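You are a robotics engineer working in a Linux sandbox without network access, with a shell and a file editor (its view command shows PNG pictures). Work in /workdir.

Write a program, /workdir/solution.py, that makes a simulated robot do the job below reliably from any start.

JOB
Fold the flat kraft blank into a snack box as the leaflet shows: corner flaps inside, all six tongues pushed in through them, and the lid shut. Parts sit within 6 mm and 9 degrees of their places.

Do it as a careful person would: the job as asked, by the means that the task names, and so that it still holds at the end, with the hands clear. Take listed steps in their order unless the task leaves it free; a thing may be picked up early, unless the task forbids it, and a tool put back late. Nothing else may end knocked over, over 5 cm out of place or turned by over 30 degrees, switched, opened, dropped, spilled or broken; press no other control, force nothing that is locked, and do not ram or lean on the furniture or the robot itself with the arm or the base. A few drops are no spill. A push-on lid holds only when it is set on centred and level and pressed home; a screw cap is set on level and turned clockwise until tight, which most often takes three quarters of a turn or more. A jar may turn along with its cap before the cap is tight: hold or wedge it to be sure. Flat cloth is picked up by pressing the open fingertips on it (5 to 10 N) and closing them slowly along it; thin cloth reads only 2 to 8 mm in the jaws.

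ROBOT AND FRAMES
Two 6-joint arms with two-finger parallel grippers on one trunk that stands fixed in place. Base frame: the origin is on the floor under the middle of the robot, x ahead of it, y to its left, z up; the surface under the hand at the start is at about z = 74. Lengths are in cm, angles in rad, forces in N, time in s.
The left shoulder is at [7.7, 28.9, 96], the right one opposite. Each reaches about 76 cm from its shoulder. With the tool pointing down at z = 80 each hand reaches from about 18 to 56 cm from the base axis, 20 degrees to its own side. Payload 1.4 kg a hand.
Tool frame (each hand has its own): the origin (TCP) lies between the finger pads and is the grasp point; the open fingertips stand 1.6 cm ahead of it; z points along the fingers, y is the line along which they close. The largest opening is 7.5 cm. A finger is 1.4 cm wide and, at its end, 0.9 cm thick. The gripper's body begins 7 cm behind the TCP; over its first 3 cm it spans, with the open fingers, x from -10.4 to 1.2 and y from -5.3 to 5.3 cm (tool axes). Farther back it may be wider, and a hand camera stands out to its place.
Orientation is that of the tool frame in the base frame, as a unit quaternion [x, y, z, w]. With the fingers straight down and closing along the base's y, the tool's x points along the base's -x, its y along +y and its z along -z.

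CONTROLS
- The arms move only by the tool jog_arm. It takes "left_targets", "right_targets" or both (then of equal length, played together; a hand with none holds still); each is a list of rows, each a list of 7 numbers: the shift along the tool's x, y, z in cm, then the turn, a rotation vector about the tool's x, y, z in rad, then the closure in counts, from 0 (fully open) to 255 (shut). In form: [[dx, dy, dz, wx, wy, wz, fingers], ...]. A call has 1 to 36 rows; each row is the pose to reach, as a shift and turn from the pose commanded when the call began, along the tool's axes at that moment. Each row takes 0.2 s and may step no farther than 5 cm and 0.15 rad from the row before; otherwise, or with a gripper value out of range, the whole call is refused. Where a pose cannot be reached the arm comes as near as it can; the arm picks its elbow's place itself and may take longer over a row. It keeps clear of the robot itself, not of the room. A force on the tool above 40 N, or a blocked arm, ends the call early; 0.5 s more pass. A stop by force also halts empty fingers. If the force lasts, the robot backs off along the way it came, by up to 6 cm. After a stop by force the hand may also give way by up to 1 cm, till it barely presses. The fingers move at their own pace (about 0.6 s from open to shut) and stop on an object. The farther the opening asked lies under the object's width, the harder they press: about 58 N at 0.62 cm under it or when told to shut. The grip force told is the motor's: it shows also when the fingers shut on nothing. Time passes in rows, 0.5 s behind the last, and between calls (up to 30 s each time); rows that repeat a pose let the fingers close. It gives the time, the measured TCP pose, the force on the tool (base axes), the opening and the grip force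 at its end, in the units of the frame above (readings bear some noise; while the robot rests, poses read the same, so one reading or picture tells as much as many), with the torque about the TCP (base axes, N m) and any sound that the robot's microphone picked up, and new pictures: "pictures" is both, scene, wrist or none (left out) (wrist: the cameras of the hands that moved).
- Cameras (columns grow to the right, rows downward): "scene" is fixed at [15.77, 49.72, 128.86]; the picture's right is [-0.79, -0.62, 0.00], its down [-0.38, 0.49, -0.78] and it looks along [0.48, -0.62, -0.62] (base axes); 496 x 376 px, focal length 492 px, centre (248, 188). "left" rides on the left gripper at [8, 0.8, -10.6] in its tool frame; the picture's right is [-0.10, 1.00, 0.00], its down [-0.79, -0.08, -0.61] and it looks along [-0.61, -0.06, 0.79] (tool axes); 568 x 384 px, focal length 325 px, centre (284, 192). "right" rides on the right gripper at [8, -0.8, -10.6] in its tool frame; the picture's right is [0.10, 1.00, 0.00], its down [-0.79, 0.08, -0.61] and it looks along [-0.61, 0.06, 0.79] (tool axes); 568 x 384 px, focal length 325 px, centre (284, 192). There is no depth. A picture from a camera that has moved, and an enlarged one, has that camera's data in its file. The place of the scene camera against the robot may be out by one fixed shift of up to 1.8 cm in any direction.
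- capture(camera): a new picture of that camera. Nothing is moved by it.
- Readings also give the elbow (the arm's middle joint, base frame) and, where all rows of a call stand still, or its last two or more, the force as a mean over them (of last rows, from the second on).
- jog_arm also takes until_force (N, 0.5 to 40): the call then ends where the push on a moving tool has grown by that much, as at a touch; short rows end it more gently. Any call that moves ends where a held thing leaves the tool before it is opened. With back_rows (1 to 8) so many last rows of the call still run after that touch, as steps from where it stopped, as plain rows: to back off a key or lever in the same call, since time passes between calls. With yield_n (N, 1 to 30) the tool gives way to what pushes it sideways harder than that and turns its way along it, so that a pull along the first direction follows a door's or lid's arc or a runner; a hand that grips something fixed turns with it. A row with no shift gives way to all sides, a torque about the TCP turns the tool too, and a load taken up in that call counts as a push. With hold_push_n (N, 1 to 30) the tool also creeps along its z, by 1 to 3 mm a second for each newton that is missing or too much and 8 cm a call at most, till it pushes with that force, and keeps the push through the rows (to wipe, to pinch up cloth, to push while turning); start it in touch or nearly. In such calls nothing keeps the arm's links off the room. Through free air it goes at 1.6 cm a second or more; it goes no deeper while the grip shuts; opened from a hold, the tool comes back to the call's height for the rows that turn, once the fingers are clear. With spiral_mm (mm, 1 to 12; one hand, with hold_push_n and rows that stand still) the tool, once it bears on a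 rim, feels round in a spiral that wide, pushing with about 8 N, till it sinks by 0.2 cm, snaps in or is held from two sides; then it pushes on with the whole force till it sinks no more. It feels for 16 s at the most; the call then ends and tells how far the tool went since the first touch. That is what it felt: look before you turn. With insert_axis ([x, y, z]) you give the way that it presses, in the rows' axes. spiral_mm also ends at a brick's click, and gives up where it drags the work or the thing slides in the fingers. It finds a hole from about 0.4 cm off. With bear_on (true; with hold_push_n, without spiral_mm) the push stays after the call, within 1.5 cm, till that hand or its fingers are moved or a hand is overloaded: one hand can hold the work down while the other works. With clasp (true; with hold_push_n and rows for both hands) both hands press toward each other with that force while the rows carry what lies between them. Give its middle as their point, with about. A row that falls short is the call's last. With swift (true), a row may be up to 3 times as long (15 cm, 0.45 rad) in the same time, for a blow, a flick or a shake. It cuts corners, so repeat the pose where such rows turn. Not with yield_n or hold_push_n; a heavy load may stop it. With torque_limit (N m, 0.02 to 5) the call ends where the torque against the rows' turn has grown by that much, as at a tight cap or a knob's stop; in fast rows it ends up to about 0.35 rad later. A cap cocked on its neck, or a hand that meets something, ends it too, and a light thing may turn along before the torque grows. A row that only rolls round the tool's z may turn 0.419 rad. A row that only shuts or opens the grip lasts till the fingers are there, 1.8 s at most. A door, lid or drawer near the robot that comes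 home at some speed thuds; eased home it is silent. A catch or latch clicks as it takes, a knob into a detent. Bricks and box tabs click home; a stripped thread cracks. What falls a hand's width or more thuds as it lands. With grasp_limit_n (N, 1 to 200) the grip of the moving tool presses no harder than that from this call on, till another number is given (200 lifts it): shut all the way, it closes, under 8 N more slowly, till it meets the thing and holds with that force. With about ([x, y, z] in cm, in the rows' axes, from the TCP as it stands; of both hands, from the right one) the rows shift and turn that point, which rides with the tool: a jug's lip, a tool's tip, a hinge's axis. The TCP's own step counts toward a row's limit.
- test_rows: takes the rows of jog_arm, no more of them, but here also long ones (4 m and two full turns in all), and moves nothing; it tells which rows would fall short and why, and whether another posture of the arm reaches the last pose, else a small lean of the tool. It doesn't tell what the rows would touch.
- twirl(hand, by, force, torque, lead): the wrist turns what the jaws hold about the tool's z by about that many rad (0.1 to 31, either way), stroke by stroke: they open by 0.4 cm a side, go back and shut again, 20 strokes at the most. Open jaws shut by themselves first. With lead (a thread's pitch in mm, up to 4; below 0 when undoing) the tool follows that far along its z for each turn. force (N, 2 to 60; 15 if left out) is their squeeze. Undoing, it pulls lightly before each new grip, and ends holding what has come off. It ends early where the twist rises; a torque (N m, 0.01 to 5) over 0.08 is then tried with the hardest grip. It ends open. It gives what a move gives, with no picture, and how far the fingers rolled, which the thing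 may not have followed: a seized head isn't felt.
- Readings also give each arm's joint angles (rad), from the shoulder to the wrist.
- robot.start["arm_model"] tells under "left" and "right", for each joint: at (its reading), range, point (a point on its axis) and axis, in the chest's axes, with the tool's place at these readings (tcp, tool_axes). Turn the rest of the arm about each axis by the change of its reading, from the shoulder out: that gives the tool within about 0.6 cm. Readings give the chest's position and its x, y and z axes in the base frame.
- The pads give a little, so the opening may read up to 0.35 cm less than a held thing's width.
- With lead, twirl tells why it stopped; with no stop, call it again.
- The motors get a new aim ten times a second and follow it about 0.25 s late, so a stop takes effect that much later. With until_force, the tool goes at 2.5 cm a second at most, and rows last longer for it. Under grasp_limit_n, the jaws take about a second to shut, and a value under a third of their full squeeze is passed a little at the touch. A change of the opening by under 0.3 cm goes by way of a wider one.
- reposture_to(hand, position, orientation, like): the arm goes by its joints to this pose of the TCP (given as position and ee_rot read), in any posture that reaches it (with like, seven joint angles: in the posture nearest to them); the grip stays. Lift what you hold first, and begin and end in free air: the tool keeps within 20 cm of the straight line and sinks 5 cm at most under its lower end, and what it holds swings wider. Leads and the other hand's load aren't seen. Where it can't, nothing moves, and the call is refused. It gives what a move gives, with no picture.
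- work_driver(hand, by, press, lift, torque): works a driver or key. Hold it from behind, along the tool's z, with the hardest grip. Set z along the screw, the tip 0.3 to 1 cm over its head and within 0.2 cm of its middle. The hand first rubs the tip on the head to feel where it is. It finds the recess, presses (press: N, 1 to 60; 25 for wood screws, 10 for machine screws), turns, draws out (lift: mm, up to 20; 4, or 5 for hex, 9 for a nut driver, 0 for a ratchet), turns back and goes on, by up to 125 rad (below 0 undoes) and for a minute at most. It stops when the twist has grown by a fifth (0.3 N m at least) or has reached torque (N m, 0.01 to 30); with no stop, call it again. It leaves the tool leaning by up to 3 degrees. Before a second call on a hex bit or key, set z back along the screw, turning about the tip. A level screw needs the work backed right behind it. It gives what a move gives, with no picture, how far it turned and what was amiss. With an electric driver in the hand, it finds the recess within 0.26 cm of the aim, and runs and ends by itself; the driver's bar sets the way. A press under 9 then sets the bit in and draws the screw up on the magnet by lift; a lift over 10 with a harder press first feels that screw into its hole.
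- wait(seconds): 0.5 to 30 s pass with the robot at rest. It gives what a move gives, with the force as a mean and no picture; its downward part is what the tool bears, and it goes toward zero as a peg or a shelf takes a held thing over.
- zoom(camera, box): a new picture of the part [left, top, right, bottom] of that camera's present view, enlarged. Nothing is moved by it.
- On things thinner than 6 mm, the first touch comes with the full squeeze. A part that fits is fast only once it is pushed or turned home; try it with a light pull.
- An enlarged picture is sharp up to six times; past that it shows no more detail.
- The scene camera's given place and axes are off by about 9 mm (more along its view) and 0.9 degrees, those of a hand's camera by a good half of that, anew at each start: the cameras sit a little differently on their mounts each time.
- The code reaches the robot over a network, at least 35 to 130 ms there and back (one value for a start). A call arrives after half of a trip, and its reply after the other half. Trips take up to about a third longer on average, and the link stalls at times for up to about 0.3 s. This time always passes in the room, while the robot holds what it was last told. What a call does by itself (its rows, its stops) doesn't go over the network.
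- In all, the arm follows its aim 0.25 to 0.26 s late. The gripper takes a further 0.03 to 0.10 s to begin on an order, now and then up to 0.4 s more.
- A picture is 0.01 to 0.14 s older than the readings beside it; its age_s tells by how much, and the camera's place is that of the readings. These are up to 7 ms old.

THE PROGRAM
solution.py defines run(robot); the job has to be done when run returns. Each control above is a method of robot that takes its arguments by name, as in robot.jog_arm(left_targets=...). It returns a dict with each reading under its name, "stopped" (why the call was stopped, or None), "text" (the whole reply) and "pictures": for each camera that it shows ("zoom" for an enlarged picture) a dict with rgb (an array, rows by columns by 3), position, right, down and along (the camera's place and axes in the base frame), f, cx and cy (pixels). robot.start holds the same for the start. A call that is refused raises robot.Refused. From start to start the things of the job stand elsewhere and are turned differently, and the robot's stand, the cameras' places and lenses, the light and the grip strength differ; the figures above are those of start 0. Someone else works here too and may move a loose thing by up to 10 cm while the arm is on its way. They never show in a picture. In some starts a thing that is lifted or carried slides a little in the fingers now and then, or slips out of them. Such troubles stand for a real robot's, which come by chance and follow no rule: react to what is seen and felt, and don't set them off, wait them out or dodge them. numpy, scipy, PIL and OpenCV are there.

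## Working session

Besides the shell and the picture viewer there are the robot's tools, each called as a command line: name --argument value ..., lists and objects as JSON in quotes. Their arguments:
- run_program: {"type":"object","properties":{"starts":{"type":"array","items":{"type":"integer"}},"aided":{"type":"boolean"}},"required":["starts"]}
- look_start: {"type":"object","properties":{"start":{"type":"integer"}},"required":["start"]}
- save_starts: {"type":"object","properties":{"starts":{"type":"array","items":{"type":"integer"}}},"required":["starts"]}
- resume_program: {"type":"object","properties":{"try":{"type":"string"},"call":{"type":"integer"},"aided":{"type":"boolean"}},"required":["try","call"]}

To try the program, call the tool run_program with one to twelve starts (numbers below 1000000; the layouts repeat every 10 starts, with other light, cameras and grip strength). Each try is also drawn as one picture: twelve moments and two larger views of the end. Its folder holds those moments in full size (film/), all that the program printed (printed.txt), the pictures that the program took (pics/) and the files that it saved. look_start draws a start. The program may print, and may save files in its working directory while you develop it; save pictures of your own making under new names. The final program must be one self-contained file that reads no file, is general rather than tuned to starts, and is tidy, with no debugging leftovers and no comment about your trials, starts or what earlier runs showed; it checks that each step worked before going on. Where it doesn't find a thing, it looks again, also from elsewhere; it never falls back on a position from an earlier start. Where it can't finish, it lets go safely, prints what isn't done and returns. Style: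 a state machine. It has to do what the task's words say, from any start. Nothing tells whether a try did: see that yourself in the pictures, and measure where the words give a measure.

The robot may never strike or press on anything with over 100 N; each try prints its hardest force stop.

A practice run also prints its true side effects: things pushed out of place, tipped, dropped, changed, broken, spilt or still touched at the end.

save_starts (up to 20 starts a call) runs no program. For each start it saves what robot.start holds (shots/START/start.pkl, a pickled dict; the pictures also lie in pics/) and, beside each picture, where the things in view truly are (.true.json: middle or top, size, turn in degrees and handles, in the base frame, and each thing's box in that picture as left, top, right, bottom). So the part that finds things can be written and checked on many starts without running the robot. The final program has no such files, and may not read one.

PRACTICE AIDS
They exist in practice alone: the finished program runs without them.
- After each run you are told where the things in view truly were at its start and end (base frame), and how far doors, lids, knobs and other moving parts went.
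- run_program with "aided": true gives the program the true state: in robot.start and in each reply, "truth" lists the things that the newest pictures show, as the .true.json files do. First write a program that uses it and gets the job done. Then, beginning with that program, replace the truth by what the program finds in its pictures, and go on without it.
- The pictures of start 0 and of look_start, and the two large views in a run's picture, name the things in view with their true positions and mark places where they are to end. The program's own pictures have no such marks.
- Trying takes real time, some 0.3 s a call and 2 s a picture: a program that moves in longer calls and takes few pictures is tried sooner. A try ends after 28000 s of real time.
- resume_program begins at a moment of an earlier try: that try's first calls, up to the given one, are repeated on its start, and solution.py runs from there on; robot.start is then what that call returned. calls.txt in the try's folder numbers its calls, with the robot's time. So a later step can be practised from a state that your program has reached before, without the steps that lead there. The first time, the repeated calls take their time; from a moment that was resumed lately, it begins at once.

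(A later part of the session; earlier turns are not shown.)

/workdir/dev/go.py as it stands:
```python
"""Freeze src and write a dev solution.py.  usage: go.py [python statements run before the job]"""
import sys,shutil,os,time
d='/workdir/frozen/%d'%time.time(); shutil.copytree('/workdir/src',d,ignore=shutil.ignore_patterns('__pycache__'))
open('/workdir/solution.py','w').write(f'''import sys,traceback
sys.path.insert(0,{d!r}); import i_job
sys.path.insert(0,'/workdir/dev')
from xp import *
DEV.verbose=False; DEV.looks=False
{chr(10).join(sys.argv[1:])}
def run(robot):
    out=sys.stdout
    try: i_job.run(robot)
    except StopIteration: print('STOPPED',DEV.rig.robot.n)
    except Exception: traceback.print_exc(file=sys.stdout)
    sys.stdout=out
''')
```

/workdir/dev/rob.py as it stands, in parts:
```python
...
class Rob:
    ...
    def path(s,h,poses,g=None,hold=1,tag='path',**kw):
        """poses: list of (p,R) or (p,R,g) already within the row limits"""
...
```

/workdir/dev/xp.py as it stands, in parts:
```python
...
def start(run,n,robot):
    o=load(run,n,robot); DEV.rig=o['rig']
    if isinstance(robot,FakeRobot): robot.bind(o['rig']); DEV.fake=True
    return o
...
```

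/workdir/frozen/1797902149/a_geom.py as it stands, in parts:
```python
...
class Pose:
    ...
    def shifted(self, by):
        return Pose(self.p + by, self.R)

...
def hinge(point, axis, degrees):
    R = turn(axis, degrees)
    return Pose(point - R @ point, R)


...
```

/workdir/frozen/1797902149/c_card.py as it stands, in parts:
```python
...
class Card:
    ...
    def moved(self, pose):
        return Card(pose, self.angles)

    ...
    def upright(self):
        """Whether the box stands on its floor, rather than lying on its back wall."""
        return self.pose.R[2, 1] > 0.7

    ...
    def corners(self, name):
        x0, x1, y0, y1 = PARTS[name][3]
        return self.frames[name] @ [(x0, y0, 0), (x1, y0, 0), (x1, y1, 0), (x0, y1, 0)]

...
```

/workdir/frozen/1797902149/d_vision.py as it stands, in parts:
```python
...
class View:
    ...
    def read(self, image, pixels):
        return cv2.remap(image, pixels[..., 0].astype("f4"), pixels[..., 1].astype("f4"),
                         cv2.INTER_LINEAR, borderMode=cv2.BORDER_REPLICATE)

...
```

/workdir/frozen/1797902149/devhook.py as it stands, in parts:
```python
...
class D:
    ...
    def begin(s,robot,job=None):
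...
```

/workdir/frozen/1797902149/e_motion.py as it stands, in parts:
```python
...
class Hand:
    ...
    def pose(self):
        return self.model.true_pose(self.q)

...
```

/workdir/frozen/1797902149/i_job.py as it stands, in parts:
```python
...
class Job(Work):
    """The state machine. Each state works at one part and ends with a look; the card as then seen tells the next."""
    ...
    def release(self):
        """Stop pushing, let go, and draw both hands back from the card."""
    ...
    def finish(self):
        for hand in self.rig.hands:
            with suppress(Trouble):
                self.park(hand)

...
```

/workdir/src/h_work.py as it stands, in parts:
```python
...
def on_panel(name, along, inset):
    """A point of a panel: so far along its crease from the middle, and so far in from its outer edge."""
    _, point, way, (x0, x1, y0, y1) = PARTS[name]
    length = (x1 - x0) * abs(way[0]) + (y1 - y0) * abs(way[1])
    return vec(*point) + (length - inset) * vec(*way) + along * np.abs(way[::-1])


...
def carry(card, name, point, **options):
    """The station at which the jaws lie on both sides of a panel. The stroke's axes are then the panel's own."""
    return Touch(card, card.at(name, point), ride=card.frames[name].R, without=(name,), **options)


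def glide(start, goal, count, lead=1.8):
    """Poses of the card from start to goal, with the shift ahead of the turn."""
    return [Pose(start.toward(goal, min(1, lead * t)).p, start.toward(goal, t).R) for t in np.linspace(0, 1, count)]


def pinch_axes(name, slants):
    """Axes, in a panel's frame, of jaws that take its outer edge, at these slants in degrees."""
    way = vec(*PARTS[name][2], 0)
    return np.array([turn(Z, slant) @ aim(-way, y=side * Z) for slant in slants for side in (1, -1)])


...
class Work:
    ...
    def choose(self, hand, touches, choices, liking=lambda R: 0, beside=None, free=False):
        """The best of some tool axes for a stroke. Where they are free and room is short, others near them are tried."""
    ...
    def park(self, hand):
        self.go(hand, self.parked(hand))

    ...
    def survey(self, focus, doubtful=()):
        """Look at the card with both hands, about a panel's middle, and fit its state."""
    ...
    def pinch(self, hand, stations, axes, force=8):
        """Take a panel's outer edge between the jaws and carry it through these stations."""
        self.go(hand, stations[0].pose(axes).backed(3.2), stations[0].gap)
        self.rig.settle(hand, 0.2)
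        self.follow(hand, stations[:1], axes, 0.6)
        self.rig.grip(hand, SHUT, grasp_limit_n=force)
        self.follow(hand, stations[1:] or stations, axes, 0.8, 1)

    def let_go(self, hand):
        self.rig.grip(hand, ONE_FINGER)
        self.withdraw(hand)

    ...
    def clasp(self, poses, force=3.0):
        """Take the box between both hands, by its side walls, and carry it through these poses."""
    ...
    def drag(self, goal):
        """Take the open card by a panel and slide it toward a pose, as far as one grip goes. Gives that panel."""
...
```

run_program --starts '[100,101,102,103,104,105,106,107]' --aided true

```text
start 100: the program ran to its end; ended at 268 s after 154 calls; force stops 0; side effects: none; picture: runs/084_start100/film.png
truly, at the start (base frame, cm): kraft snack box middle [52.2, -5.7, 74.0], turned 25.0 degrees; kraft snack box left lid tongue middle [34.6, 10.1, 74.4], turned to -0.0 degrees (shut 36.0, open 0.0); kraft snack box left lid corner flap middle [33.3, 13.4, 74.3], turned to -0.0 degrees (shut 90.0, open 0.0); kraft snack box left lid skirt middle [36.5, 6.8, 74.3], turned to 12.0 degrees (shut 90.0, open 0.0); kraft snack box lid lip middle [41.5, 17.2, 74.4], turned to 12.0 degrees (shut 90.0, open 0.0); kraft snack box lid middle [44.6, 10.6, 74.0], turned to -0.0 degrees (shut 90.0, open 0.0); kraft snack box left back corner flap middle [40.9, -1.5, 74.0], turned to 0.0 degrees (shut 90.0, open 0.0); kraft snack box left back tongue middle [40.1, -7.0, 75.0], turned to -0.0 degrees (shut 65.0, open 0.0); kraft snack box back wall middle [48.4, 2.4, 74.0], turned to -0.0 degrees (shut 90.0, open 0.0); kraft snack box left front tongue middle [43.4, -14.1, 75.0], turned to -0.0 degrees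 (shut 65.0, open 0.0); kraft snack box right lid tongue middle [51.4, 17.9, 74.4], turned to -0.0 degrees (shut 36.0, open 0.0); kraft snack box right lid corner flap middle [49.7, 21.1, 74.3], turned to -0.0 degrees (shut 90.0, open 0.0); kraft snack box right lid skirt middle [52.7, 14.4, 74.3], turned to 12.0 degrees (shut 90.0, open 0.0); kraft snack box left wall middle [43.2, -9.8, 74.7], turned to 12.0 degrees (shut 90.0, open 0.0); kraft snack box left front corner flap middle [47.1, -17.5, 74.7], turned to -0.0 degrees (shut 90.0, open 0.0); large gold collar middle [43.5, -30.0, 75.7], turned -90.0 degrees
truly, at the end (base frame, cm): kraft snack box middle [48.8, -0.3, 74.0], turned 90.0 degrees; kraft snack box left lid skirt middle [30.8, -9.1, 74.3], turned to 12.0 degrees (shut 90.0, open 0.0); kraft snack box left back corner flap middle [40.2, -8.6, 74.1], turned to 0.1 degrees (shut 90.0, open 0.0); kraft snack box left back tongue middle [44.8, -11.4, 76.1], turned to -0.0 degrees (shut 65.0, open 0.0); kraft snack box left lid tongue middle [27.0, -9.3, 74.4], turned to -0.0 degrees (shut 36.0, open 0.0); kraft snack box right back corner flap middle [40.4, 8.3, 74.1], turned to 0.6 degrees (shut 90.0, open 0.0); kraft snack box right back tongue middle [45.0, 11.3, 75.0], turned to -0.0 degrees (shut 65.0, open 0.0); kraft snack box right lid skirt middle [31.0, 8.8, 74.3], turned to 12.0 degrees (shut 90.0, open 0.0); kraft snack box left wall middle [48.7, -9.9, 75.3], turned to 25.2 degrees (shut 90.0, open 0.0); kraft snack box left lid corner flap middle [23.5, -9.1, 74.3], turned to -0.0 degrees (shut 90.0, open 0.0); kraft snack box back wall middle [39.9, -0.2, 74.1], turned to 0.1 degrees (shut 90.0, open 0.0); kraft snack box right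 lid tongue middle [27.2, 9.2, 74.4], turned to -0.0 degrees (shut 36.0, open 0.0); kraft snack box lid middle [30.8, -0.1, 74.0], turned to -0.2 degrees (shut 90.0, open 0.0); kraft snack box right wall middle [48.9, 9.6, 74.7], turned to 11.9 degrees (shut 90.0, open 0.0); kraft snack box left front tongue middle [52.6, -11.5, 76.1], turned to -0.0 degrees (shut 65.0, open 0.0); kraft snack box right lid corner flap middle [23.6, 9.0, 74.3], turned to -0.0 degrees (shut 90.0, open 0.0)
truly, parts that move: kraft snack box left lid tongue turns from 36 (shut) to 0 (open) degrees: -0 at the start, -0 to -0 on the way, -0 at the end; kraft snack box left lid corner flap turns from 90 (shut) to 0 (open) degrees: -0 at the start, -0 to -0 on the way, -0 at the end; kraft snack box left lid skirt turns from 90 (shut) to 0 (open) degrees: 12 at the start, 12 to 12 on the way, 12 at the end; kraft snack box lid lip turns from 90 (shut) to 0 (open) degrees: 12 at the start, 12 to 12 on the way, 12 at the end; kraft snack box lid turns from 90 (shut) to 0 (open) degrees: -0 at the start, -0.4 to 0.1 on the way, -0.2 at the end; kraft snack box left back corner flap turns from 90 (shut) to 0 (open) degrees: 0 at the start, 0 to 0.1 on the way, 0.1 at the end; kraft snack box left back tongue turns from 65 (shut) to 0 (open) degrees: -0 at the start, -0 to -0 on the way, -0 at the end; kraft snack box back wall turns from 90 (shut) to 0 (open) degrees: -0 at the start, -0 to 0.3 on the way, 0.1 at the end

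start 101: the program ran to its end; ended at 296 s after 151 calls; force stops 0; side effects: none; picture: runs/084_start101/film.png
truly, at the start (base frame, cm): kraft snack box middle [54.8, -3.7, 74.0], turned 19.0 degrees; kraft snack box left lid tongue middle [39.0, 13.8, 74.4], turned to -0.0 degrees (shut 36.0, open 0.0); kraft snack box left lid corner flap middle [38.0, 17.2, 74.3], turned to -0.0 degrees (shut 90.0, open 0.0); kraft snack box left lid skirt middle [40.5, 10.4, 74.3], turned to 12.0 degrees (shut 90.0, open 0.0); kraft snack box left back corner flap middle [44.1, 1.6, 74.0], turned to 0.0 degrees (shut 90.0, open 0.0); kraft snack box lid lip middle [46.6, 20.2, 74.4], turned to 12.0 degrees (shut 90.0, open 0.0); kraft snack box lid middle [49.0, 13.3, 74.0], turned to -0.0 degrees (shut 90.0, open 0.0); kraft snack box left back tongue middle [42.6, -3.8, 75.0], turned to -0.0 degrees (shut 65.0, open 0.0); kraft snack box left front tongue middle [45.2, -11.1, 75.0], turned to -0.0 degrees (shut 65.0, open 0.0); kraft snack box left wall middle [45.5, -6.9, 74.7], turned to 12.0 degrees (shut 90.0, open 0.0); kraft snack box back wall middle [51.9, 4.7, 74.0], turned to -0.0 degrees (shut 90.0, open 0.0); kraft snack box left front corner flap middle [48.5, -15.0, 74.7], turned to -0.0 degrees (shut 90.0, open 0.0); kraft snack box right lid tongue middle [56.5, 19.8, 74.4], turned to -0.0 degrees (shut 36.0, open 0.0); kraft snack box right lid corner flap middle [55.2, 23.1, 74.3], turned to -0.0 degrees (shut 90.0, open 0.0); kraft snack box right lid skirt middle [57.4, 16.2, 74.3], turned to 12.0 degrees (shut 90.0, open 0.0); large gold collar middle [53.5, -25.0, 75.7], turned -90.0 degrees
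truly, at the end (base frame, cm): kraft snack box middle [52.4, 6.8, 74.1], turned 89.0 degrees; kraft snack box left back corner flap middle [43.8, -1.5, 74.1], turned to 0.1 degrees (shut 90.0, open 0.0); kraft snack box left lid skirt middle [34.4, -1.9, 73.2], turned to 12.0 degrees (shut 90.0, open 0.0); kraft snack box left back tongue middle [48.4, -4.3, 76.2], turned to -0.0 degrees (shut 65.0, open 0.0); kraft snack box right back corner flap middle [44.0, 15.4, 74.1], turned to 1.0 degrees (shut 90.0, open 0.0); kraft snack box left lid tongue middle [30.7, -2.1, 72.5], turned to -0.0 degrees (shut 36.0, open 0.0); kraft snack box right back tongue middle [48.7, 18.4, 75.1], turned to -0.0 degrees (shut 65.0, open 0.0); kraft snack box back wall middle [43.5, 6.9, 74.1], turned to -1.4 degrees (shut 90.0, open 0.0); kraft snack box right lid skirt middle [34.6, 16.0, 73.2], turned to 12.0 degrees (shut 90.0, open 0.0); kraft snack box left wall middle [52.3, -2.8, 75.4], turned to 25.5 degrees (shut 90.0, open 0.0); kraft snack box left lid corner flap middle [27.3, -2.0, 71.8], turned to -0.0 degrees (shut 90.0, open 0.0); kraft snack box right wall middle [52.5, 16.7, 74.7], turned to 11.9 degrees (shut 90.0, open 0.0); kraft snack box lid middle [34.6, 7.0, 72.9], turned to -10.2 degrees (shut 90.0, open 0.0); kraft snack box right lid tongue middle [30.9, 16.3, 72.5], turned to -0.0 degrees (shut 36.0, open 0.0); kraft snack box left front tongue middle [56.2, -4.4, 76.1], turned to -0.0 degrees (shut 65.0, open 0.0); kraft snack box right front tongue middle [56.5, 18.3, 75.0], turned to -0.0 degrees (shut 65.0, open 0.0)
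truly, parts that move: kraft snack box left lid tongue turns from 36 (shut) to 0 (open) degrees: -0 at the start, -0 to -0 on the way, -0 at the end; kraft snack box left lid corner flap turns from 90 (shut) to 0 (open) degrees: -0 at the start, -0 to -0 on the way, -0 at the end; kraft snack box left lid skirt turns from 90 (shut) to 0 (open) degrees: 12 at the start, 12 to 12 on the way, 12 at the end; kraft snack box left back corner flap turns from 90 (shut) to 0 (open) degrees: 0 at the start, 0 to 0.1 on the way, 0.1 at the end; kraft snack box lid lip turns from 90 (shut) to 0 (open) degrees: 12 at the start, 12 to 12 on the way, 12 at the end; kraft snack box lid turns from 90 (shut) to 0 (open) degrees: -0 at the start, -10.2 to 0.1 on the way, -10.2 at the end; kraft snack box left back tongue turns from 65 (shut) to 0 (open) degrees: -0 at the start, -0 to -0 on the way, -0 at the end; kraft snack box left front tongue turns from 65 (shut) to 0 (open) degrees: -0 at the start, -0 to -0 on the way, -0 at the end

start 102: the program ran to its end; ended at 405 s after 208 calls; force stops 0; side effects: none; picture: runs/084_start102/film.png
truly, at the start (base frame, cm): kraft snack box middle [55.7, -0.2, 74.0], turned 23.0 degrees; kraft snack box left back tongue middle [43.6, -1.1, 75.0], turned to -0.0 degrees (shut 65.0, open 0.0); kraft snack box left front tongue middle [46.6, -8.3, 75.0], turned to -0.0 degrees (shut 65.0, open 0.0); kraft snack box left wall middle [46.7, -4.1, 74.7], turned to 11.9 degrees (shut 90.0, open 0.0); kraft snack box left front corner flap middle [50.2, -11.9, 74.7], turned to -0.0 degrees (shut 90.0, open 0.0); kraft snack box left back corner flap middle [44.6, 4.3, 74.0], turned to 0.0 degrees (shut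 90.0, open 0.0); kraft snack box left lid tongue middle [38.7, 16.1, 74.4], turned to -0.0 degrees (shut 36.0, open 0.0); kraft snack box left lid skirt middle [40.5, 12.8, 74.3], turned to 12.0 degrees (shut 90.0, open 0.0); kraft snack box left lid corner flap middle [37.5, 19.5, 74.3], turned to -0.0 degrees (shut 90.0, open 0.0); large gold collar middle [53.5, -25.0, 75.7], turned -90.0 degrees; kraft snack box front wall middle [59.2, -8.3, 74.7], turned to 11.8 degrees (shut 90.0, open 0.0); kraft snack box back wall middle [52.2, 8.0, 74.0], turned to -0.0 degrees (shut 90.0, open 0.0); kraft snack box lid lip middle [45.8, 23.0, 74.4], turned to 12.0 degrees (shut 90.0, open 0.0); kraft snack box lid middle [48.7, 16.3, 74.0], turned to -0.0 degrees (shut 90.0, open 0.0); kraft snack box right back corner flap middle [60.2, 10.9, 74.0], turned to 0.0 degrees (shut 90.0, open 0.0); kraft snack box right wall middle [64.8, 3.6, 74.7], turned to 11.9 degrees (shut 90.0, open 0.0)
truly, at the end (base frame, cm): kraft snack box middle [52.4, 6.4, 74.1], turned 89.0 degrees; kraft snack box left back corner flap middle [43.7, -1.9, 74.1], turned to 0.2 degrees (shut 90.0, open 0.0); kraft snack box left back tongue middle [48.3, -4.7, 76.1], turned to -0.0 degrees (shut 65.0, open 0.0); kraft snack box left lid skirt middle [34.3, -2.2, 73.2], turned to 12.0 degrees (shut 90.0, open 0.0); kraft snack box right back corner flap middle [44.1, 15.0, 74.1], turned to 1.3 degrees (shut 90.0, open 0.0); kraft snack box right back tongue middle [48.7, 18.0, 75.1], turned to -0.0 degrees (shut 65.0, open 0.0); kraft snack box left lid tongue middle [30.6, -2.4, 72.6], turned to -0.0 degrees (shut 36.0, open 0.0); kraft snack box left wall middle [52.2, -3.2, 75.4], turned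 to 25.1 degrees (shut 90.0, open 0.0); kraft snack box right lid skirt middle [34.7, 15.7, 73.2], turned to 12.0 degrees (shut 90.0, open 0.0); kraft snack box back wall middle [43.5, 6.6, 74.1], turned to -1.1 degrees (shut 90.0, open 0.0); kraft snack box right wall middle [52.6, 16.2, 74.7], turned to 11.8 degrees (shut 90.0, open 0.0); kraft snack box lid middle [34.5, 6.7, 72.9], turned to -10.1 degrees (shut 90.0, open 0.0); kraft snack box right lid tongue middle [31.0, 16.1, 72.6], turned to -0.0 degrees (shut 36.0, open 0.0); kraft snack box left front tongue middle [56.1, -4.9, 76.1], turned to -1.4 degrees (shut 65.0, open 0.0); kraft snack box left lid corner flap middle [27.1, -2.2, 71.9], turned to -0.0 degrees (shut 90.0, open 0.0); kraft snack box right front tongue middle [56.5, 17.9, 75.0], turned to -0.0 degrees (shut 65.0, open 0.0)
truly, parts that move: kraft snack box left back tongue turns from 65 (shut) to 0 (open) degrees: -0 at the start, -0 to -0 on the way, -0 at the end; kraft snack box left front tongue turns from 65 (shut) to 0 (open) degrees: -0 at the start, -1.5 to -0 on the way, -1.4 at the end; kraft snack box left wall turns from 90 (shut) to 0 (open) degrees: 11.9 at the start, 11.9 to 49.5 on the way, 25.1 at the end; kraft snack box left front corner flap turns from 90 (shut) to 0 (open) degrees: -0 at the start, -0.1 to -0 on the way, -0.1 at the end; kraft snack box left back corner flap turns from 90 (shut) to 0 (open) degrees: 0 at the start, 0 to 0.2 on the way, 0.2 at the end; kraft snack box left lid tongue turns from 36 (shut) to 0 (open) degrees: -0 at the start, -0 to -0 on the way, -0 at the end; kraft snack box left lid skirt turns from 90 (shut) to 0 (open) degrees: 12 at the start, 12 to 12 on the way, 12 at the end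; kraft snack box left lid corner flap turns from 90 (shut) to 0 (open) degrees: -0 at the start, -0 to -0 on the way, -0 at the end

start 103: the program ran to its end; ended at 312 s after 170 calls; force stops 0; side effects: none; picture: runs/084_start103/film.png
truly, at the start (base frame, cm): kraft snack box middle [48.0, 4.7, 74.0], turned 7.0 degrees; kraft snack box left lid skirt middle [36.9, 21.4, 74.3], turned to 12.0 degrees (shut 90.0, open 0.0); kraft snack box left lid tongue middle [36.1, 25.1, 74.4], turned to -0.0 degrees (shut 36.0, open 0.0); kraft snack box left back corner flap middle [38.6, 12.1, 74.0], turned to 0.0 degrees (shut 90.0, open 0.0); kraft snack box left lid corner flap middle [35.8, 28.6, 74.3], turned to -0.0 degrees (shut 90.0, open 0.0); kraft snack box left back tongue middle [36.1, 7.1, 75.0], turned to -0.0 degrees (shut 65.0, open 0.0); kraft snack box lid middle [45.8, 22.6, 74.0], turned to -0.0 degrees (shut 90.0, open 0.0); kraft snack box back wall middle [46.9, 13.6, 74.0], turned to -0.0 degrees (shut 90.0, open 0.0); kraft snack box lid lip middle [44.8, 29.8, 74.4], turned to 12.0 degrees (shut 90.0, open 0.0); kraft snack box left front corner flap middle [39.6, -5.0, 74.7], turned to -0.0 degrees (shut 90.0, open 0.0); kraft snack box left wall middle [38.3, 3.5, 74.7], turned to 12.0 degrees (shut 90.0, open 0.0); kraft snack box left front tongue middle [37.1, -0.6, 75.0], turned to -0.0 degrees (shut 65.0, open 0.0); large gold collar middle [43.5, -20.0, 75.7], turned -90.0 degrees; kraft snack box right lid skirt middle [54.6, 23.7, 74.3], turned to 12.0 degrees (shut 90.0, open 0.0); kraft snack box right lid tongue middle [54.5, 27.4, 74.4], turned to -0.0 degrees (shut 36.0, open 0.0); kraft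 snack box right back corner flap middle [55.3, 14.2, 74.0], turned to 0.0 degrees (shut 90.0, open 0.0)
truly, at the end (base frame, cm): kraft snack box middle [48.1, 8.8, 74.1], turned 89.0 degrees; kraft snack box left back tongue middle [44.1, -2.3, 76.1], turned to -0.0 degrees (shut 65.0, open 0.0); kraft snack box left back corner flap middle [39.5, 0.5, 74.1], turned to 0.2 degrees (shut 90.0, open 0.0); kraft snack box right back corner flap middle [39.7, 17.4, 74.1], turned to 0.6 degrees (shut 90.0, open 0.0); kraft snack box left lid skirt middle [30.1, 0.1, 74.3], turned to 12.0 degrees (shut 90.0, open 0.0); kraft snack box right back tongue middle [44.3, 20.4, 75.1], turned to -0.0 degrees (shut 65.0, open 0.0); kraft snack box right lid skirt middle [30.2, 18.0, 74.3], turned to 12.0 degrees (shut 90.0, open 0.0); kraft snack box back wall middle [39.2, 8.9, 74.1], turned to -0.1 degrees (shut 90.0, open 0.0); kraft snack box left lid tongue middle [26.3, -0.2, 74.4], turned to -0.0 degrees (shut 36.0, open 0.0); kraft snack box left wall middle [48.0, -0.8, 75.4], turned to 25.4 degrees (shut 90.0, open 0.0); kraft snack box right lid tongue middle [26.5, 18.3, 74.4], turned to -0.0 degrees (shut 36.0, open 0.0); kraft snack box right wall middle [48.2, 18.7, 74.7], turned to 11.9 degrees (shut 90.0, open 0.0); kraft snack box lid middle [30.1, 9.0, 74.0], turned to -0.8 degrees (shut 90.0, open 0.0); kraft snack box left lid corner flap middle [22.7, 0.0, 74.2], turned to -0.0 degrees (shut 90.0, open 0.0); kraft snack box left front tongue middle [51.9, -2.4, 76.1], turned to -0.0 degrees (shut 65.0, open 0.0); kraft snack box right lid corner flap middle [22.9, 18.2, 74.3], turned to 0.3 degrees (shut 90.0, open 0.0)
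truly, parts that move: kraft snack box left lid skirt turns from 90 (shut) to 0 (open) degrees: 12 at the start, 12 to 12 on the way, 12 at the end; kraft snack box left lid tongue turns from 36 (shut) to 0 (open) degrees: -0 at the start, -0 to -0 on the way, -0 at the end; kraft snack box left back corner flap turns from 90 (shut) to 0 (open) degrees: 0 at the start, 0 to 0.2 on the way, 0.2 at the end; kraft snack box left lid corner flap turns from 90 (shut) to 0 (open) degrees: -0 at the start, -0 to -0 on the way, -0 at the end; kraft snack box left back tongue turns from 65 (shut) to 0 (open) degrees: -0 at the start, -0 to -0 on the way, -0 at the end; kraft snack box lid turns from 90 (shut) to 0 (open) degrees: -0 at the start, -0.8 to 0.1 on the way, -0.8 at the end; kraft snack box back wall turns from 90 (shut) to 0 (open) degrees: -0 at the start, -0.2 to 1.9 on the way, -0.1 at the end; kraft snack box lid lip turns from 90 (shut) to 0 (open) degrees: 12 at the start, 12 to 12 on the way, 12 at the end

start 104: the program ran to its end; ended at 287 s after 154 calls; force stops 0; side effects: none; picture: runs/084_start104/film.png
truly, at the start (base frame, cm): kraft snack box middle [54.1, -5.1, 74.0], turned 41.0 degrees; kraft snack box left lid corner flap middle [30.7, 8.1, 74.3], turned to -0.0 degrees (shut 90.0, open 0.0); kraft snack box left lid tongue middle [32.9, 5.3, 74.4], turned to -0.0 degrees (shut 36.0, open 0.0); kraft snack box lid lip middle [37.6, 14.0, 74.4], turned to 12.0 degrees (shut 90.0, open 0.0); kraft snack box left lid skirt middle [35.6, 2.7, 74.3], turned to 12.0 degrees (shut 90.0, open 0.0); kraft snack box lid middle [42.4, 8.5, 74.0], turned to -0.0 degrees (shut 90.0, open 0.0); kraft snack box right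 lid corner flap middle [44.5, 20.0, 74.3], turned to -0.0 degrees (shut 90.0, open 0.0); kraft snack box right lid tongue middle [46.9, 17.4, 74.4], turned to -0.0 degrees (shut 36.0, open 0.0); kraft snack box right lid skirt middle [49.2, 14.3, 74.3], turned to 12.0 degrees (shut 90.0, open 0.0); kraft snack box left back corner flap middle [42.1, -4.2, 74.0], turned to 0.0 degrees (shut 90.0, open 0.0); kraft snack box back wall middle [48.3, 1.6, 74.0], turned to -0.0 degrees (shut 90.0, open 0.0); kraft snack box left back tongue middle [42.8, -9.7, 75.0], turned to -0.0 degrees (shut 65.0, open 0.0); kraft snack box right back corner flap middle [54.9, 6.8, 74.0], turned to 0.0 degrees (shut 90.0, open 0.0); kraft snack box left wall middle [46.6, -11.5, 74.7], turned to 11.9 degrees (shut 90.0, open 0.0); kraft snack box left front tongue middle [47.9, -15.6, 75.0], turned to -0.0 degrees (shut 65.0, open 0.0); kraft snack box right back tongue middle [60.3, 5.4, 75.0], turned to -0.0 degrees (shut 65.0, open 0.0)
truly, at the end (base frame, cm): kraft snack box middle [52.4, 5.6, 74.1], turned 90.0 degrees; kraft snack box left back corner flap middle [43.9, -2.8, 74.1], turned to 0.2 degrees (shut 90.0, open 0.0); kraft snack box left lid skirt middle [34.5, -3.3, 73.2], turned to 12.0 degrees (shut 90.0, open 0.0); kraft snack box left back tongue middle [48.5, -5.6, 76.1], turned to -0.0 degrees (shut 65.0, open 0.0); kraft snack box right back corner flap middle [43.9, 14.0, 74.1], turned to 0.7 degrees (shut 90.0, open 0.0); kraft snack box left lid tongue middle [30.8, -3.6, 72.5], turned to -0.0 degrees (shut 36.0, open 0.0); kraft snack box right back tongue middle [48.5, 17.2, 75.0], turned to -0.0 degrees (shut 65.0, open 0.0); kraft snack box right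 lid skirt middle [34.5, 14.6, 73.2], turned to 12.0 degrees (shut 90.0, open 0.0); kraft snack box back wall middle [43.5, 5.6, 74.1], turned to -1.4 degrees (shut 90.0, open 0.0); kraft snack box left wall middle [52.4, -4.0, 75.4], turned to 25.1 degrees (shut 90.0, open 0.0); kraft snack box right wall middle [52.4, 15.5, 74.7], turned to 11.1 degrees (shut 90.0, open 0.0); kraft snack box lid middle [34.5, 5.6, 72.9], turned to -10.1 degrees (shut 90.0, open 0.0); kraft snack box left lid corner flap middle [27.3, -3.5, 71.8], turned to -0.0 degrees (shut 90.0, open 0.0); kraft snack box right lid tongue middle [30.8, 14.8, 72.5], turned to -0.0 degrees (shut 36.0, open 0.0); kraft snack box left front tongue middle [56.3, -5.6, 76.1], turned to -0.0 degrees (shut 65.0, open 0.0); kraft snack box right front tongue middle [56.3, 17.2, 75.0], turned to -0.0 degrees (shut 65.0, open 0.0)
truly, parts that move: kraft snack box left lid corner flap turns from 90 (shut) to 0 (open) degrees: -0 at the start, -0 to -0 on the way, -0 at the end; kraft snack box left lid tongue turns from 36 (shut) to 0 (open) degrees: -0 at the start, -0 to -0 on the way, -0 at the end; kraft snack box lid lip turns from 90 (shut) to 0 (open) degrees: 12 at the start, 12 to 12 on the way, 12 at the end; kraft snack box left lid skirt turns from 90 (shut) to 0 (open) degrees: 12 at the start, 12 to 12 on the way, 12 at the end; kraft snack box lid turns from 90 (shut) to 0 (open) degrees: -0 at the start, -10.1 to -0 on the way, -10.1 at the end; kraft snack box right lid corner flap turns from 90 (shut) to 0 (open) degrees: -0 at the start, -0 to -0 on the way, -0 at the end; kraft snack box right lid tongue turns from 36 (shut) to 0 (open) degrees: -0 at the start, -0 to -0 on the way, -0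 at the end; kraft snack box right lid skirt turns from 90 (shut) to 0 (open) degrees: 12 at the start, 12 to 12 on the way, 12 at the end

start 105: the program ran to its end; ended at 283 s after 150 calls; force stops 0; side effects: none; picture: runs/084_start105/film.png
truly, at the start (base frame, cm): kraft snack box middle [50.4, -12.8, 74.0], turned 2.0 degrees; kraft snack box left front corner flap middle [41.1, -21.7, 74.7], turned to -0.0 degrees (shut 90.0, open 0.0); kraft snack box left front tongue middle [39.0, -17.1, 75.0], turned to -0.0 degrees (shut 65.0, open 0.0); kraft snack box left wall middle [40.5, -13.1, 74.7], turned to 12.0 degrees (shut 90.0, open 0.0); kraft snack box left lid tongue middle [40.3, 8.6, 74.4], turned to -0.0 degrees (shut 36.0, open 0.0); kraft snack box left lid skirt middle [40.8, 4.8, 74.3], turned to 12.0 degrees (shut 90.0, open 0.0); kraft snack box left lid corner flap middle [40.3, 12.1, 74.3], turned to -0.0 degrees (shut 90.0, open 0.0); kraft snack box left back tongue middle [38.7, -9.3, 75.0], turned to -0.0 degrees (shut 65.0, open 0.0); large gold collar middle [48.5, -35.0, 75.7], turned -90.0 degrees; kraft snack box left back corner flap middle [41.6, -4.6, 74.0], turned to 0.0 degrees (shut 90.0, open 0.0); kraft snack box front wall middle [50.7, -21.5, 74.7], turned to 12.0 degrees (shut 90.0, open 0.0); kraft snack box lid middle [49.7, 5.2, 74.0], turned to -0.0 degrees (shut 90.0, open 0.0); kraft snack box lid lip middle [49.4, 12.5, 74.4], turned to 12.0 degrees (shut 90.0, open 0.0); kraft snack box back wall middle [50.0, -3.9, 74.0], turned to -0.0 degrees (shut 90.0, open 0.0); kraft snack box right front corner flap middle [60.3, -21.0, 74.7], turned to -0.0 degrees (shut 90.0, open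 0.0); kraft snack box right lid skirt middle [58.6, 5.5, 74.3], turned to 12.0 degrees (shut 90.0, open 0.0)
truly, at the end (base frame, cm): kraft snack box middle [50.2, 2.4, 74.1], turned 90.0 degrees; kraft snack box left lid skirt middle [32.3, -6.5, 74.1], turned to 12.0 degrees (shut 90.0, open 0.0); kraft snack box left back corner flap middle [41.7, -6.0, 74.2], turned to 0.3 degrees (shut 90.0, open 0.0); kraft snack box left back tongue middle [46.3, -8.8, 76.2], turned to -0.0 degrees (shut 65.0, open 0.0); kraft snack box right back corner flap middle [41.7, 10.8, 74.2], turned to 0.5 degrees (shut 90.0, open 0.0); kraft snack box left lid tongue middle [28.5, -6.8, 73.8], turned to -0.0 degrees (shut 36.0, open 0.0); kraft snack box right back tongue middle [46.3, 14.0, 75.1], turned to -0.0 degrees (shut 65.0, open 0.0); kraft snack box right lid skirt middle [32.3, 11.4, 74.1], turned to 12.0 degrees (shut 90.0, open 0.0); kraft snack box back wall middle [41.3, 2.4, 74.2], turned to 0.3 degrees (shut 90.0, open 0.0); kraft snack box left lid corner flap middle [25.0, -6.7, 73.5], turned to -0.0 degrees (shut 90.0, open 0.0); kraft snack box left wall middle [50.2, -7.2, 75.4], turned to 25.4 degrees (shut 90.0, open 0.0); kraft snack box right wall middle [50.2, 12.2, 74.7], turned to 11.9 degrees (shut 90.0, open 0.0); kraft snack box lid middle [32.3, 2.4, 73.8], turned to -5.1 degrees (shut 90.0, open 0.0); kraft snack box right lid tongue middle [28.5, 11.6, 73.8], turned to -0.0 degrees (shut 36.0, open 0.0); kraft snack box left front tongue middle [54.1, -8.8, 76.1], turned to -0.0 degrees (shut 65.0, open 0.0); kraft snack box right front tongue middle [54.1, 13.9, 75.0], turned to -0.0 degrees (shut 65.0, open 0.0)
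truly, parts that move: kraft snack box left front corner flap turns from 90 (shut) to 0 (open) degrees: -0 at the start, -0.2 to -0 on the way, -0.2 at the end; kraft snack box left front tongue turns from 65 (shut) to 0 (open) degrees: -0 at the start, -0 to -0 on the way, -0 at the end; kraft snack box left wall turns from 90 (shut) to 0 (open) degrees: 12 at the start, 12 to 49.7 on the way, 25.4 at the end; kraft snack box left lid tongue turns from 36 (shut) to 0 (open) degrees: -0 at the start, -0 to -0 on the way, -0 at the end; kraft snack box left lid skirt turns from 90 (shut) to 0 (open) degrees: 12 at the start, 12 to 12 on the way, 12 at the end; kraft snack box left lid corner flap turns from 90 (shut) to 0 (open) degrees: -0 at the start, -0 to -0 on the way, -0 at the end; kraft snack box left back tongue turns from 65 (shut) to 0 (open) degrees: -0 at the start, -0 to -0 on the way, -0 at the end; kraft snack box left back corner flap turns from 90 (shut) to 0 (open) degrees: 0 at the start, 0 to 0.3 on the way, 0.3 at the end

start 106: the program ran to its end; ended at 294 s after 156 calls; force stops 0; side effects: none; picture: runs/084_start106/film.png
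truly, at the start (base frame, cm): kraft snack box middle [52.7, -11.2, 74.0], turned 24.0 degrees; kraft snack box left lid tongue middle [35.4, 4.8, 74.4], turned to -0.0 degrees (shut 36.0, open 0.0); kraft snack box left lid corner flap middle [34.0, 8.1, 74.3], turned to -0.0 degrees (shut 90.0, open 0.0); kraft snack box left lid skirt middle [37.2, 1.5, 74.3], turned to 12.0 degrees (shut 90.0, open 0.0); kraft snack box lid lip middle [42.3, 11.9, 74.4], turned to 12.0 degrees (shut 90.0, open 0.0); kraft snack box left back corner flap middle [41.5, -6.9, 74.0], turned to 0.0 degrees (shut 90.0, open 0.0); kraft snack box lid middle [45.3, 5.2, 74.0], turned to -0.0 degrees (shut 90.0, open 0.0); kraft snack box left back tongue middle [40.5, -12.4, 75.0], turned to -0.0 degrees (shut 65.0, open 0.0); kraft snack box left front tongue middle [43.7, -19.5, 75.0], turned to -0.0 degrees (shut 65.0, open 0.0); kraft snack box back wall middle [49.0, -3.1, 74.0], turned to -0.0 degrees (shut 90.0, open 0.0); kraft snack box left wall middle [43.7, -15.2, 74.7], turned to 12.0 degrees (shut 90.0, open 0.0); kraft snack box left front corner flap middle [47.4, -23.0, 74.7], turned to -0.0 degrees (shut 90.0, open 0.0); kraft snack box right lid corner flap middle [50.6, 15.6, 74.3], turned to -0.0 degrees (shut 90.0, open 0.0); kraft snack box right lid tongue middle [52.2, 12.4, 74.4], turned to -0.0 degrees (shut 36.0, open 0.0); large gold collar middle [48.5, -35.0, 75.7], turned -90.0 degrees; kraft snack box right lid skirt middle [53.5, 8.9, 74.3], turned to 12.0 degrees (shut 90.0, open 0.0)
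truly, at the end (base frame, cm): kraft snack box middle [50.1, -0.8, 74.1], turned 89.0 degrees; kraft snack box right back corner flap middle [41.8, 7.8, 74.2], turned to 0.8 degrees (shut 90.0, open 0.0); kraft snack box left back corner flap middle [41.5, -9.1, 74.2], turned to 0.1 degrees (shut 90.0, open 0.0); kraft snack box left back tongue middle [46.0, -11.9, 76.2], turned to -0.0 degrees (shut 65.0, open 0.0); kraft snack box left lid skirt middle [32.0, -9.4, 74.0], turned to 12.0 degrees (shut 90.0, open 0.0); kraft snack box right lid skirt middle [32.4, 8.5, 74.0], turned to 12.0 degrees (shut 90.0, open 0.0); kraft snack box right back tongue middle [46.5, 10.8, 75.2], turned to -0.0 degrees (shut 65.0, open 0.0); kraft snack box left lid tongue middle [28.3, -9.6, 73.8], turned to -0.0 degrees (shut 36.0, open 0.0); kraft snack box back wall middle [41.2, -0.6, 74.2], turned to -0.1 degrees (shut 90.0, open 0.0); kraft snack box right lid tongue middle [28.6, 8.8, 73.8], turned to -0.0 degrees (shut 36.0, open 0.0); kraft snack box lid middle [32.2, -0.5, 73.7], turned to -5.3 degrees (shut 90.0, open 0.0); kraft snack box left wall middle [50.0, -10.4, 75.4], turned to 25.3 degrees (shut 90.0, open 0.0); kraft snack box right wall middle [50.3, 9.0, 74.8], turned to 11.9 degrees (shut 90.0, open 0.0); kraft snack box left lid corner flap middle [24.7, -9.4, 73.4], turned to -0.0 degrees (shut 90.0, open 0.0); kraft snack box right lid corner flap middle [25.1, 8.8, 73.4], turned to -0.0 degrees (shut 90.0, open 0.0); kraft snack box left front tongue middle [53.8, -12.1, 76.1], turned to -0.0 degrees (shut 65.0, open 0.0)
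truly, parts that move: kraft snack box left lid tongue turns from 36 (shut) to 0 (open) degrees: -0 at the start, -0 to -0 on the way, -0 at the end; kraft snack box left lid corner flap turns from 90 (shut) to 0 (open) degrees: -0 at the start, -0 to -0 on the way, -0 at the end; kraft snack box left lid skirt turns from 90 (shut) to 0 (open) degrees: 12 at the start, 12 to 12 on the way, 12 at the end; kraft snack box lid lip turns from 90 (shut) to 0 (open) degrees: 12 at the start, 12 to 12 on the way, 12 at the end; kraft snack box left back corner flap turns from 90 (shut) to 0 (open) degrees: 0 at the start, 0 to 0.1 on the way, 0.1 at the end; kraft snack box lid turns from 90 (shut) to 0 (open) degrees: -0 at the start, -5.3 to 0.2 on the way, -5.3 at the end; kraft snack box left back tongue turns from 65 (shut) to 0 (open) degrees: -0 at the start, -0 to -0 on the way, -0 at the end; kraft snack box left front tongue turns from 65 (shut) to 0 (open) degrees: -0 at the start, -0 to -0 on the way, -0 at the end

start 107: the program ran to its end; ended at 312 s after 177 calls; force stops 0; side effects: none; picture: runs/084_start107/film.png
truly, at the start (base frame, cm): kraft snack box middle [44.6, -4.2, 74.0], turned -1.0 degrees; kraft snack box left back tongue middle [33.1, 0.0, 75.0], turned to -0.0 degrees (shut 65.0, open 0.0); kraft snack box left back corner flap middle [36.3, 4.5, 74.0], turned to 0.0 degrees (shut 90.0, open 0.0); kraft snack box left lid skirt middle [36.1, 13.9, 74.3], turned to 12.0 degrees (shut 90.0, open 0.0); kraft snack box left wall middle [34.7, -4.0, 74.7], turned to 11.9 degrees (shut 90.0, open 0.0); kraft snack box left lid tongue middle [35.9, 17.7, 74.4], turned to -0.0 degrees (shut 36.0, open 0.0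); kraft snack box left front tongue middle [32.9, -7.8, 75.0], turned to -0.0 degrees (shut 65.0, open 0.0); kraft snack box left lid corner flap middle [36.1, 21.3, 74.3], turned to -0.0 degrees (shut 90.0, open 0.0); kraft snack box left front corner flap middle [34.7, -12.6, 74.7], turned to -0.0 degrees (shut 90.0, open 0.0); kraft snack box back wall middle [44.8, 4.7, 74.0], turned to -0.0 degrees (shut 90.0, open 0.0); kraft snack box lid middle [45.0, 13.7, 74.0], turned to -0.0 degrees (shut 90.0, open 0.0); kraft snack box front wall middle [44.3, -13.0, 74.7], turned to 11.8 degrees (shut 90.0, open 0.0); kraft snack box lid lip middle [45.2, 21.0, 74.4], turned to 12.0 degrees (shut 90.0, open 0.0); large gold collar middle [43.5, -30.0, 75.7], turned -90.0 degrees; kraft snack box right back corner flap middle [53.2, 4.1, 74.0], turned to 0.0 degrees (shut 90.0, open 0.0); kraft snack box right lid skirt middle [54.0, 13.5, 74.3], turned to 12.0 degrees (shut 90.0, open 0.0)
truly, at the end (base frame, cm): kraft snack box middle [49.4, 0.0, 74.1], turned 89.0 degrees; kraft snack box left back tongue middle [45.4, -11.1, 76.1], turned to -0.0 degrees (shut 65.0, open 0.0); kraft snack box left back corner flap middle [40.8, -8.3, 74.1], turned to 0.5 degrees (shut 90.0, open 0.0); kraft snack box left lid skirt middle [31.3, -8.7, 74.3], turned to 12.0 degrees (shut 90.0, open 0.0); kraft snack box right back corner flap middle [41.0, 8.6, 74.1], turned to 0.5 degrees (shut 90.0, open 0.0); kraft snack box right lid skirt middle [31.6, 9.2, 74.3], turned to 12.0 degrees (shut 90.0, open 0.0); kraft snack box left lid tongue middle [27.6, -8.9, 74.4], turned to -0.0 degrees (shut 36.0, open 0.0); kraft snack box right back tongue middle [45.6, 11.6, 75.0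], turned to -0.0 degrees (shut 65.0, open 0.0); kraft snack box left wall middle [49.3, -9.6, 75.3], turned to 25.0 degrees (shut 90.0, open 0.0); kraft snack box right lid tongue middle [27.8, 9.5, 74.4], turned to -0.0 degrees (shut 36.0, open 0.0); kraft snack box back wall middle [40.5, 0.2, 74.1], turned to -0.0 degrees (shut 90.0, open 0.0); kraft snack box lid middle [31.4, 0.3, 74.0], turned to 0.0 degrees (shut 90.0, open 0.0); kraft snack box left lid corner flap middle [24.0, -8.7, 74.3], turned to -0.0 degrees (shut 90.0, open 0.0); kraft snack box right wall middle [49.5, 9.9, 74.7], turned to 11.7 degrees (shut 90.0, open 0.0); kraft snack box left front tongue middle [53.1, -11.2, 76.1], turned to -0.0 degrees (shut 65.0, open 0.0); kraft snack box right lid corner flap middle [24.2, 9.4, 74.3], turned to -0.0 degrees (shut 90.0, open 0.0)
truly, parts that move: kraft snack box left back tongue turns from 65 (shut) to 0 (open) degrees: -0 at the start, -0 to -0 on the way, -0 at the end; kraft snack box left back corner flap turns from 90 (shut) to 0 (open) degrees: 0 at the start, 0 to 0.5 on the way, 0.5 at the end; kraft snack box left lid skirt turns from 90 (shut) to 0 (open) degrees: 12 at the start, 12 to 12 on the way, 12 at the end; kraft snack box left wall turns from 90 (shut) to 0 (open) degrees: 11.9 at the start, 11.8 to 49.6 on the way, 25 at the end; kraft snack box left lid tongue turns from 36 (shut) to 0 (open) degrees: -0 at the start, -0 to -0 on the way, -0 at the end; kraft snack box left front tongue turns from 65 (shut) to 0 (open) degrees: -0 at the start, -0 to -0 on the way, -0 at the end; kraft snack box left lid corner flap turns from 90 (shut) to 0 (open) degrees: -0 at the start, -0 to -0 on the way, -0 at the end; kraft snack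 box left front corner flap turns from 90 (shut) to 0 (open) degrees: -0 at the start, -0.2 to -0 on the way, -0.2 at the end
```

```bash
cd /workdir; for d in runs/084_start1*; do echo "== $d $(grep -E 'PRELUDE moved' $d/log.txt | cut -c14-28)"; sed -n '/AFRESH/,$p' $d/log.txt | grep -E "drag|TROUBLE|RESULT|SEEN|Error|File|NOTE" | cut -c1-120 | sed -e 's/ t=[0-9]*//' | tr -s ' ' | head -12; done
```

```text
== runs/084_start100  (-2, 9, 30) [5
 drag right wallL 19 True -10.6
 SEEN 128 (1375, 1494) [50. 4.4] 55.9 lidflapR=-3(-0)
 drag right wallL 19 True -10.6
 SEEN 153 (1791, 1827) [48.6 0.6] 90.4 lidflapL=1 frontflapR=1?
== runs/084_start101  (0, 6, 0) [55.
 drag right wallL 19 True -10.6
 SEEN 126 (1404, 1445) [55.4 2.8] 19.4
 drag right wallL 19 True -10.6
 SEEN 150 (1783, 1798) [52.5 7.5] 89.9 lid=-11 lidflapL=0
== runs/084_start102  (2, 3, 0) [58.
 drag right wallL 19 True -10.6
 SEEN 128 (1384, 1434) [58.3 3.6] 23.7 wallL=37(25)
 drag right wallL 19 False -9.9
 SEEN 144 (1402, 1450) [59.3 4.4] 26.2 wallL=36(19)
 drag right wallL 19 False -9.8
 SEEN 160 (1419, 1463) [59.9 4. ] 27.8 wallL=35(19)
 drag right wallL 19 True -10.6
 SEEN 185 (1397, 1456) [59.9 4. ] 27.8 wallL=19
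 drag right wallL 19 True -10.6
 SEEN 207 (1745, 1769) [52.6 7.3] 89.5 lid=-11
== runs/084_start103  (2, 3, 0) [50.
 drag right wallL 13 True -7.1
 SEEN 123 (1409, 1440) [50.2 8.6] 7.2 wallL=12
 drag right wallL 11 True -6.0
 SEEN 147 (1593, 1607) [48.6 9.2] 53.3
 drag right wallL 19 True -10.5
 SEEN 169 (1733, 1747) [48.4 9.4] 90.0
== runs/084_start104  (-6, 0, 15) [4
 drag right wallL 19 True -10.6
 SEEN 129 (1490, 1500) [47.9 -4.6] 55.9 wallL=19
 drag right wallL 19 True -10.4
 SEEN 153 (1762, 1800) [52. 5.8] 90.1 lid=-11
== runs/084_start105  (0, 9, 15) [51
 drag right wallL 19 True -9.8
 SEEN 125 (1473, 1517) [51.3 -3.6] 18.1
 drag right wallL 19 True -10.6
 SEEN 149 (1768, 1833) [50.8 2.5] 90.3 lid=-5 skirtL=13
== runs/084_start106  (-6, 7, 0) [46
 drag right wallL 19 True -10.6
 SEEN 130 (1453, 1477) [46.8 -3.4] 25.2 skirtL=9(12) lidflapL=-3(-0)
 drag right wallL 19 True -10.6
 SEEN 155 (1743, 1755) [49.8 -0.1] 90.0 lid=-5 skirtL=13 lidflapL=1
== runs/084_start107  (2, 3, 0) [45.
 drag right front 11 True -4.8
 SEEN 129 (1415, 1441) [45.6 -0.2] -2.6
 drag right front 11 True -5.8
 SEEN 151 (1539, 1568) [48. 0.6] 46.2
 drag right wallL 19 True -10.2
 SEEN 176 (1720, 1734) [48.6 0.7] 90.0
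```

```bash
cd /workdir; python3 - <<'E'
import sys; sys.path.insert(0,'dev'); from ed import sub
sub('h','low = card.angles[name] < 35','low = card.angles[name] < 45')
E
cat >> dev/prelude.py <<'E'

def midway(plan):
    """Move the card with the robot just before a state, and let that state run on the old belief. plan: x of the start's left hand -> state."""
    def run(robot):
        rig=Rig(robot); job=DEV.begin(robot,Job(rig)); rng=np.random.default_rng(int(abs(robot.start['left_position'][0])*1000+time.time())%2**31)
        import fcntl,os
        with open('/tmp/midway_count','a+') as f:
            fcntl.flock(f,fcntl.LOCK_EX); f.seek(0); k=len(f.read()); f.write('x')
        which=plan[k%len(plan)]; done=[]; old=DEV.state
        def state(w,st,part):
            if not done and (st.__name__,part)==which[:2]:
                done.append(1); card=w.card; dx,dy,da=which[2]; mid=card.corners('floor').mean(0)
                goal=hinge(mid,Z,da).shifted((dx,dy,0))@card.pose
                print('MIDWAY',which)
                try:
                    if card.upright():
                        stations=[carry(card.moved(p),'wallR',on_panel('wallR',-0.5,1),gap=4.5) for p in glide(card.pose,goal,4,1)]
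                        ch=pinch_axes('wallR',range(-50,51,5)); w.park(rig.right)
                        w.pinch(rig.left,stations,w.choose(rig.left,stations,ch[ch[:,:2,0]@PARTS['wallR'][2]<0]),12); w.let_go(rig.left); w.survey('floor',[])
                    elif card.angles['floor']<40: w.survey('back',[w.drag(goal)])
                    else: w.clasp(glide(card.pose,goal,9,1)); w.survey('lid',[])
                except Trouble as e:
                    print('MIDWAY failed',e); w.release()
                print('MIDWAY moved',w.card.pose.p-card.pose.p)
                w.card=w.seen=w.card.moved(card.pose)
            old(w,st,part)
        DEV.state=state
        try: print('RESULT',job.run())
        finally: DEV.state=old
        job.finish(); DEV.end(job)
    J.run=run
E
rm -f /tmp/midway_count
python3 dev/go.py "import prelude; prelude.midway([('set_corner_flap','frontflapR',(3,5,10)),('bend_tongues','wallR',(-3,4,-10)),('lean_wall','wallL',(2,6,0)),('roll_up',None,(3,5,8)),('slide_out',None,(4,4,10)),('set_lid_flap','lidflapR',(0,-6,-8)),('push_lid_tongue','lidtongueR',(2,5,8)),('stand_up',None,(0,5,-10)),('shut_lid',None,(3,-5,10)),('bend_tongues','wallL',(0,7,0))])"; grep STATE runs/082_start85/log.txt | awk '{print $3,$4}' | sed 's/ t=.*//' | tr '\n' ';'
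```

```text
find;calibrate;place;set_corner_flap frontflapL;set_corner_flap frontflapR;set_corner_flap frontflapR;set_corner_flap backflapL;set_corner_flap backflapR;bend_tongues wallR;check_tongue fronttongueR;check_tongue backtongueR;lean_wall wallR;bend_tongues wallL;check_tongue fronttongueL;check_tongue backtongueL;lean_wall wallL;roll_up;shut_wall wallR;slide_out;set_skirt skirtR;set_skirt skirtL;set_skirt skirtL;set_lid_flap lidflapR;set_lid_flap lidflapL;set_lid_flap lidflapR;push_lid_tongue lidtongueR;check_tongue lidtongueR;push_lid_tongue lidtongueL;check_tongue lidtongueL;stand_up;tuck_flap frontflapR;tuck_flap frontflapL;shut_lid;press_rim lip;press_rim skirtL;press_rim skirtR;
```

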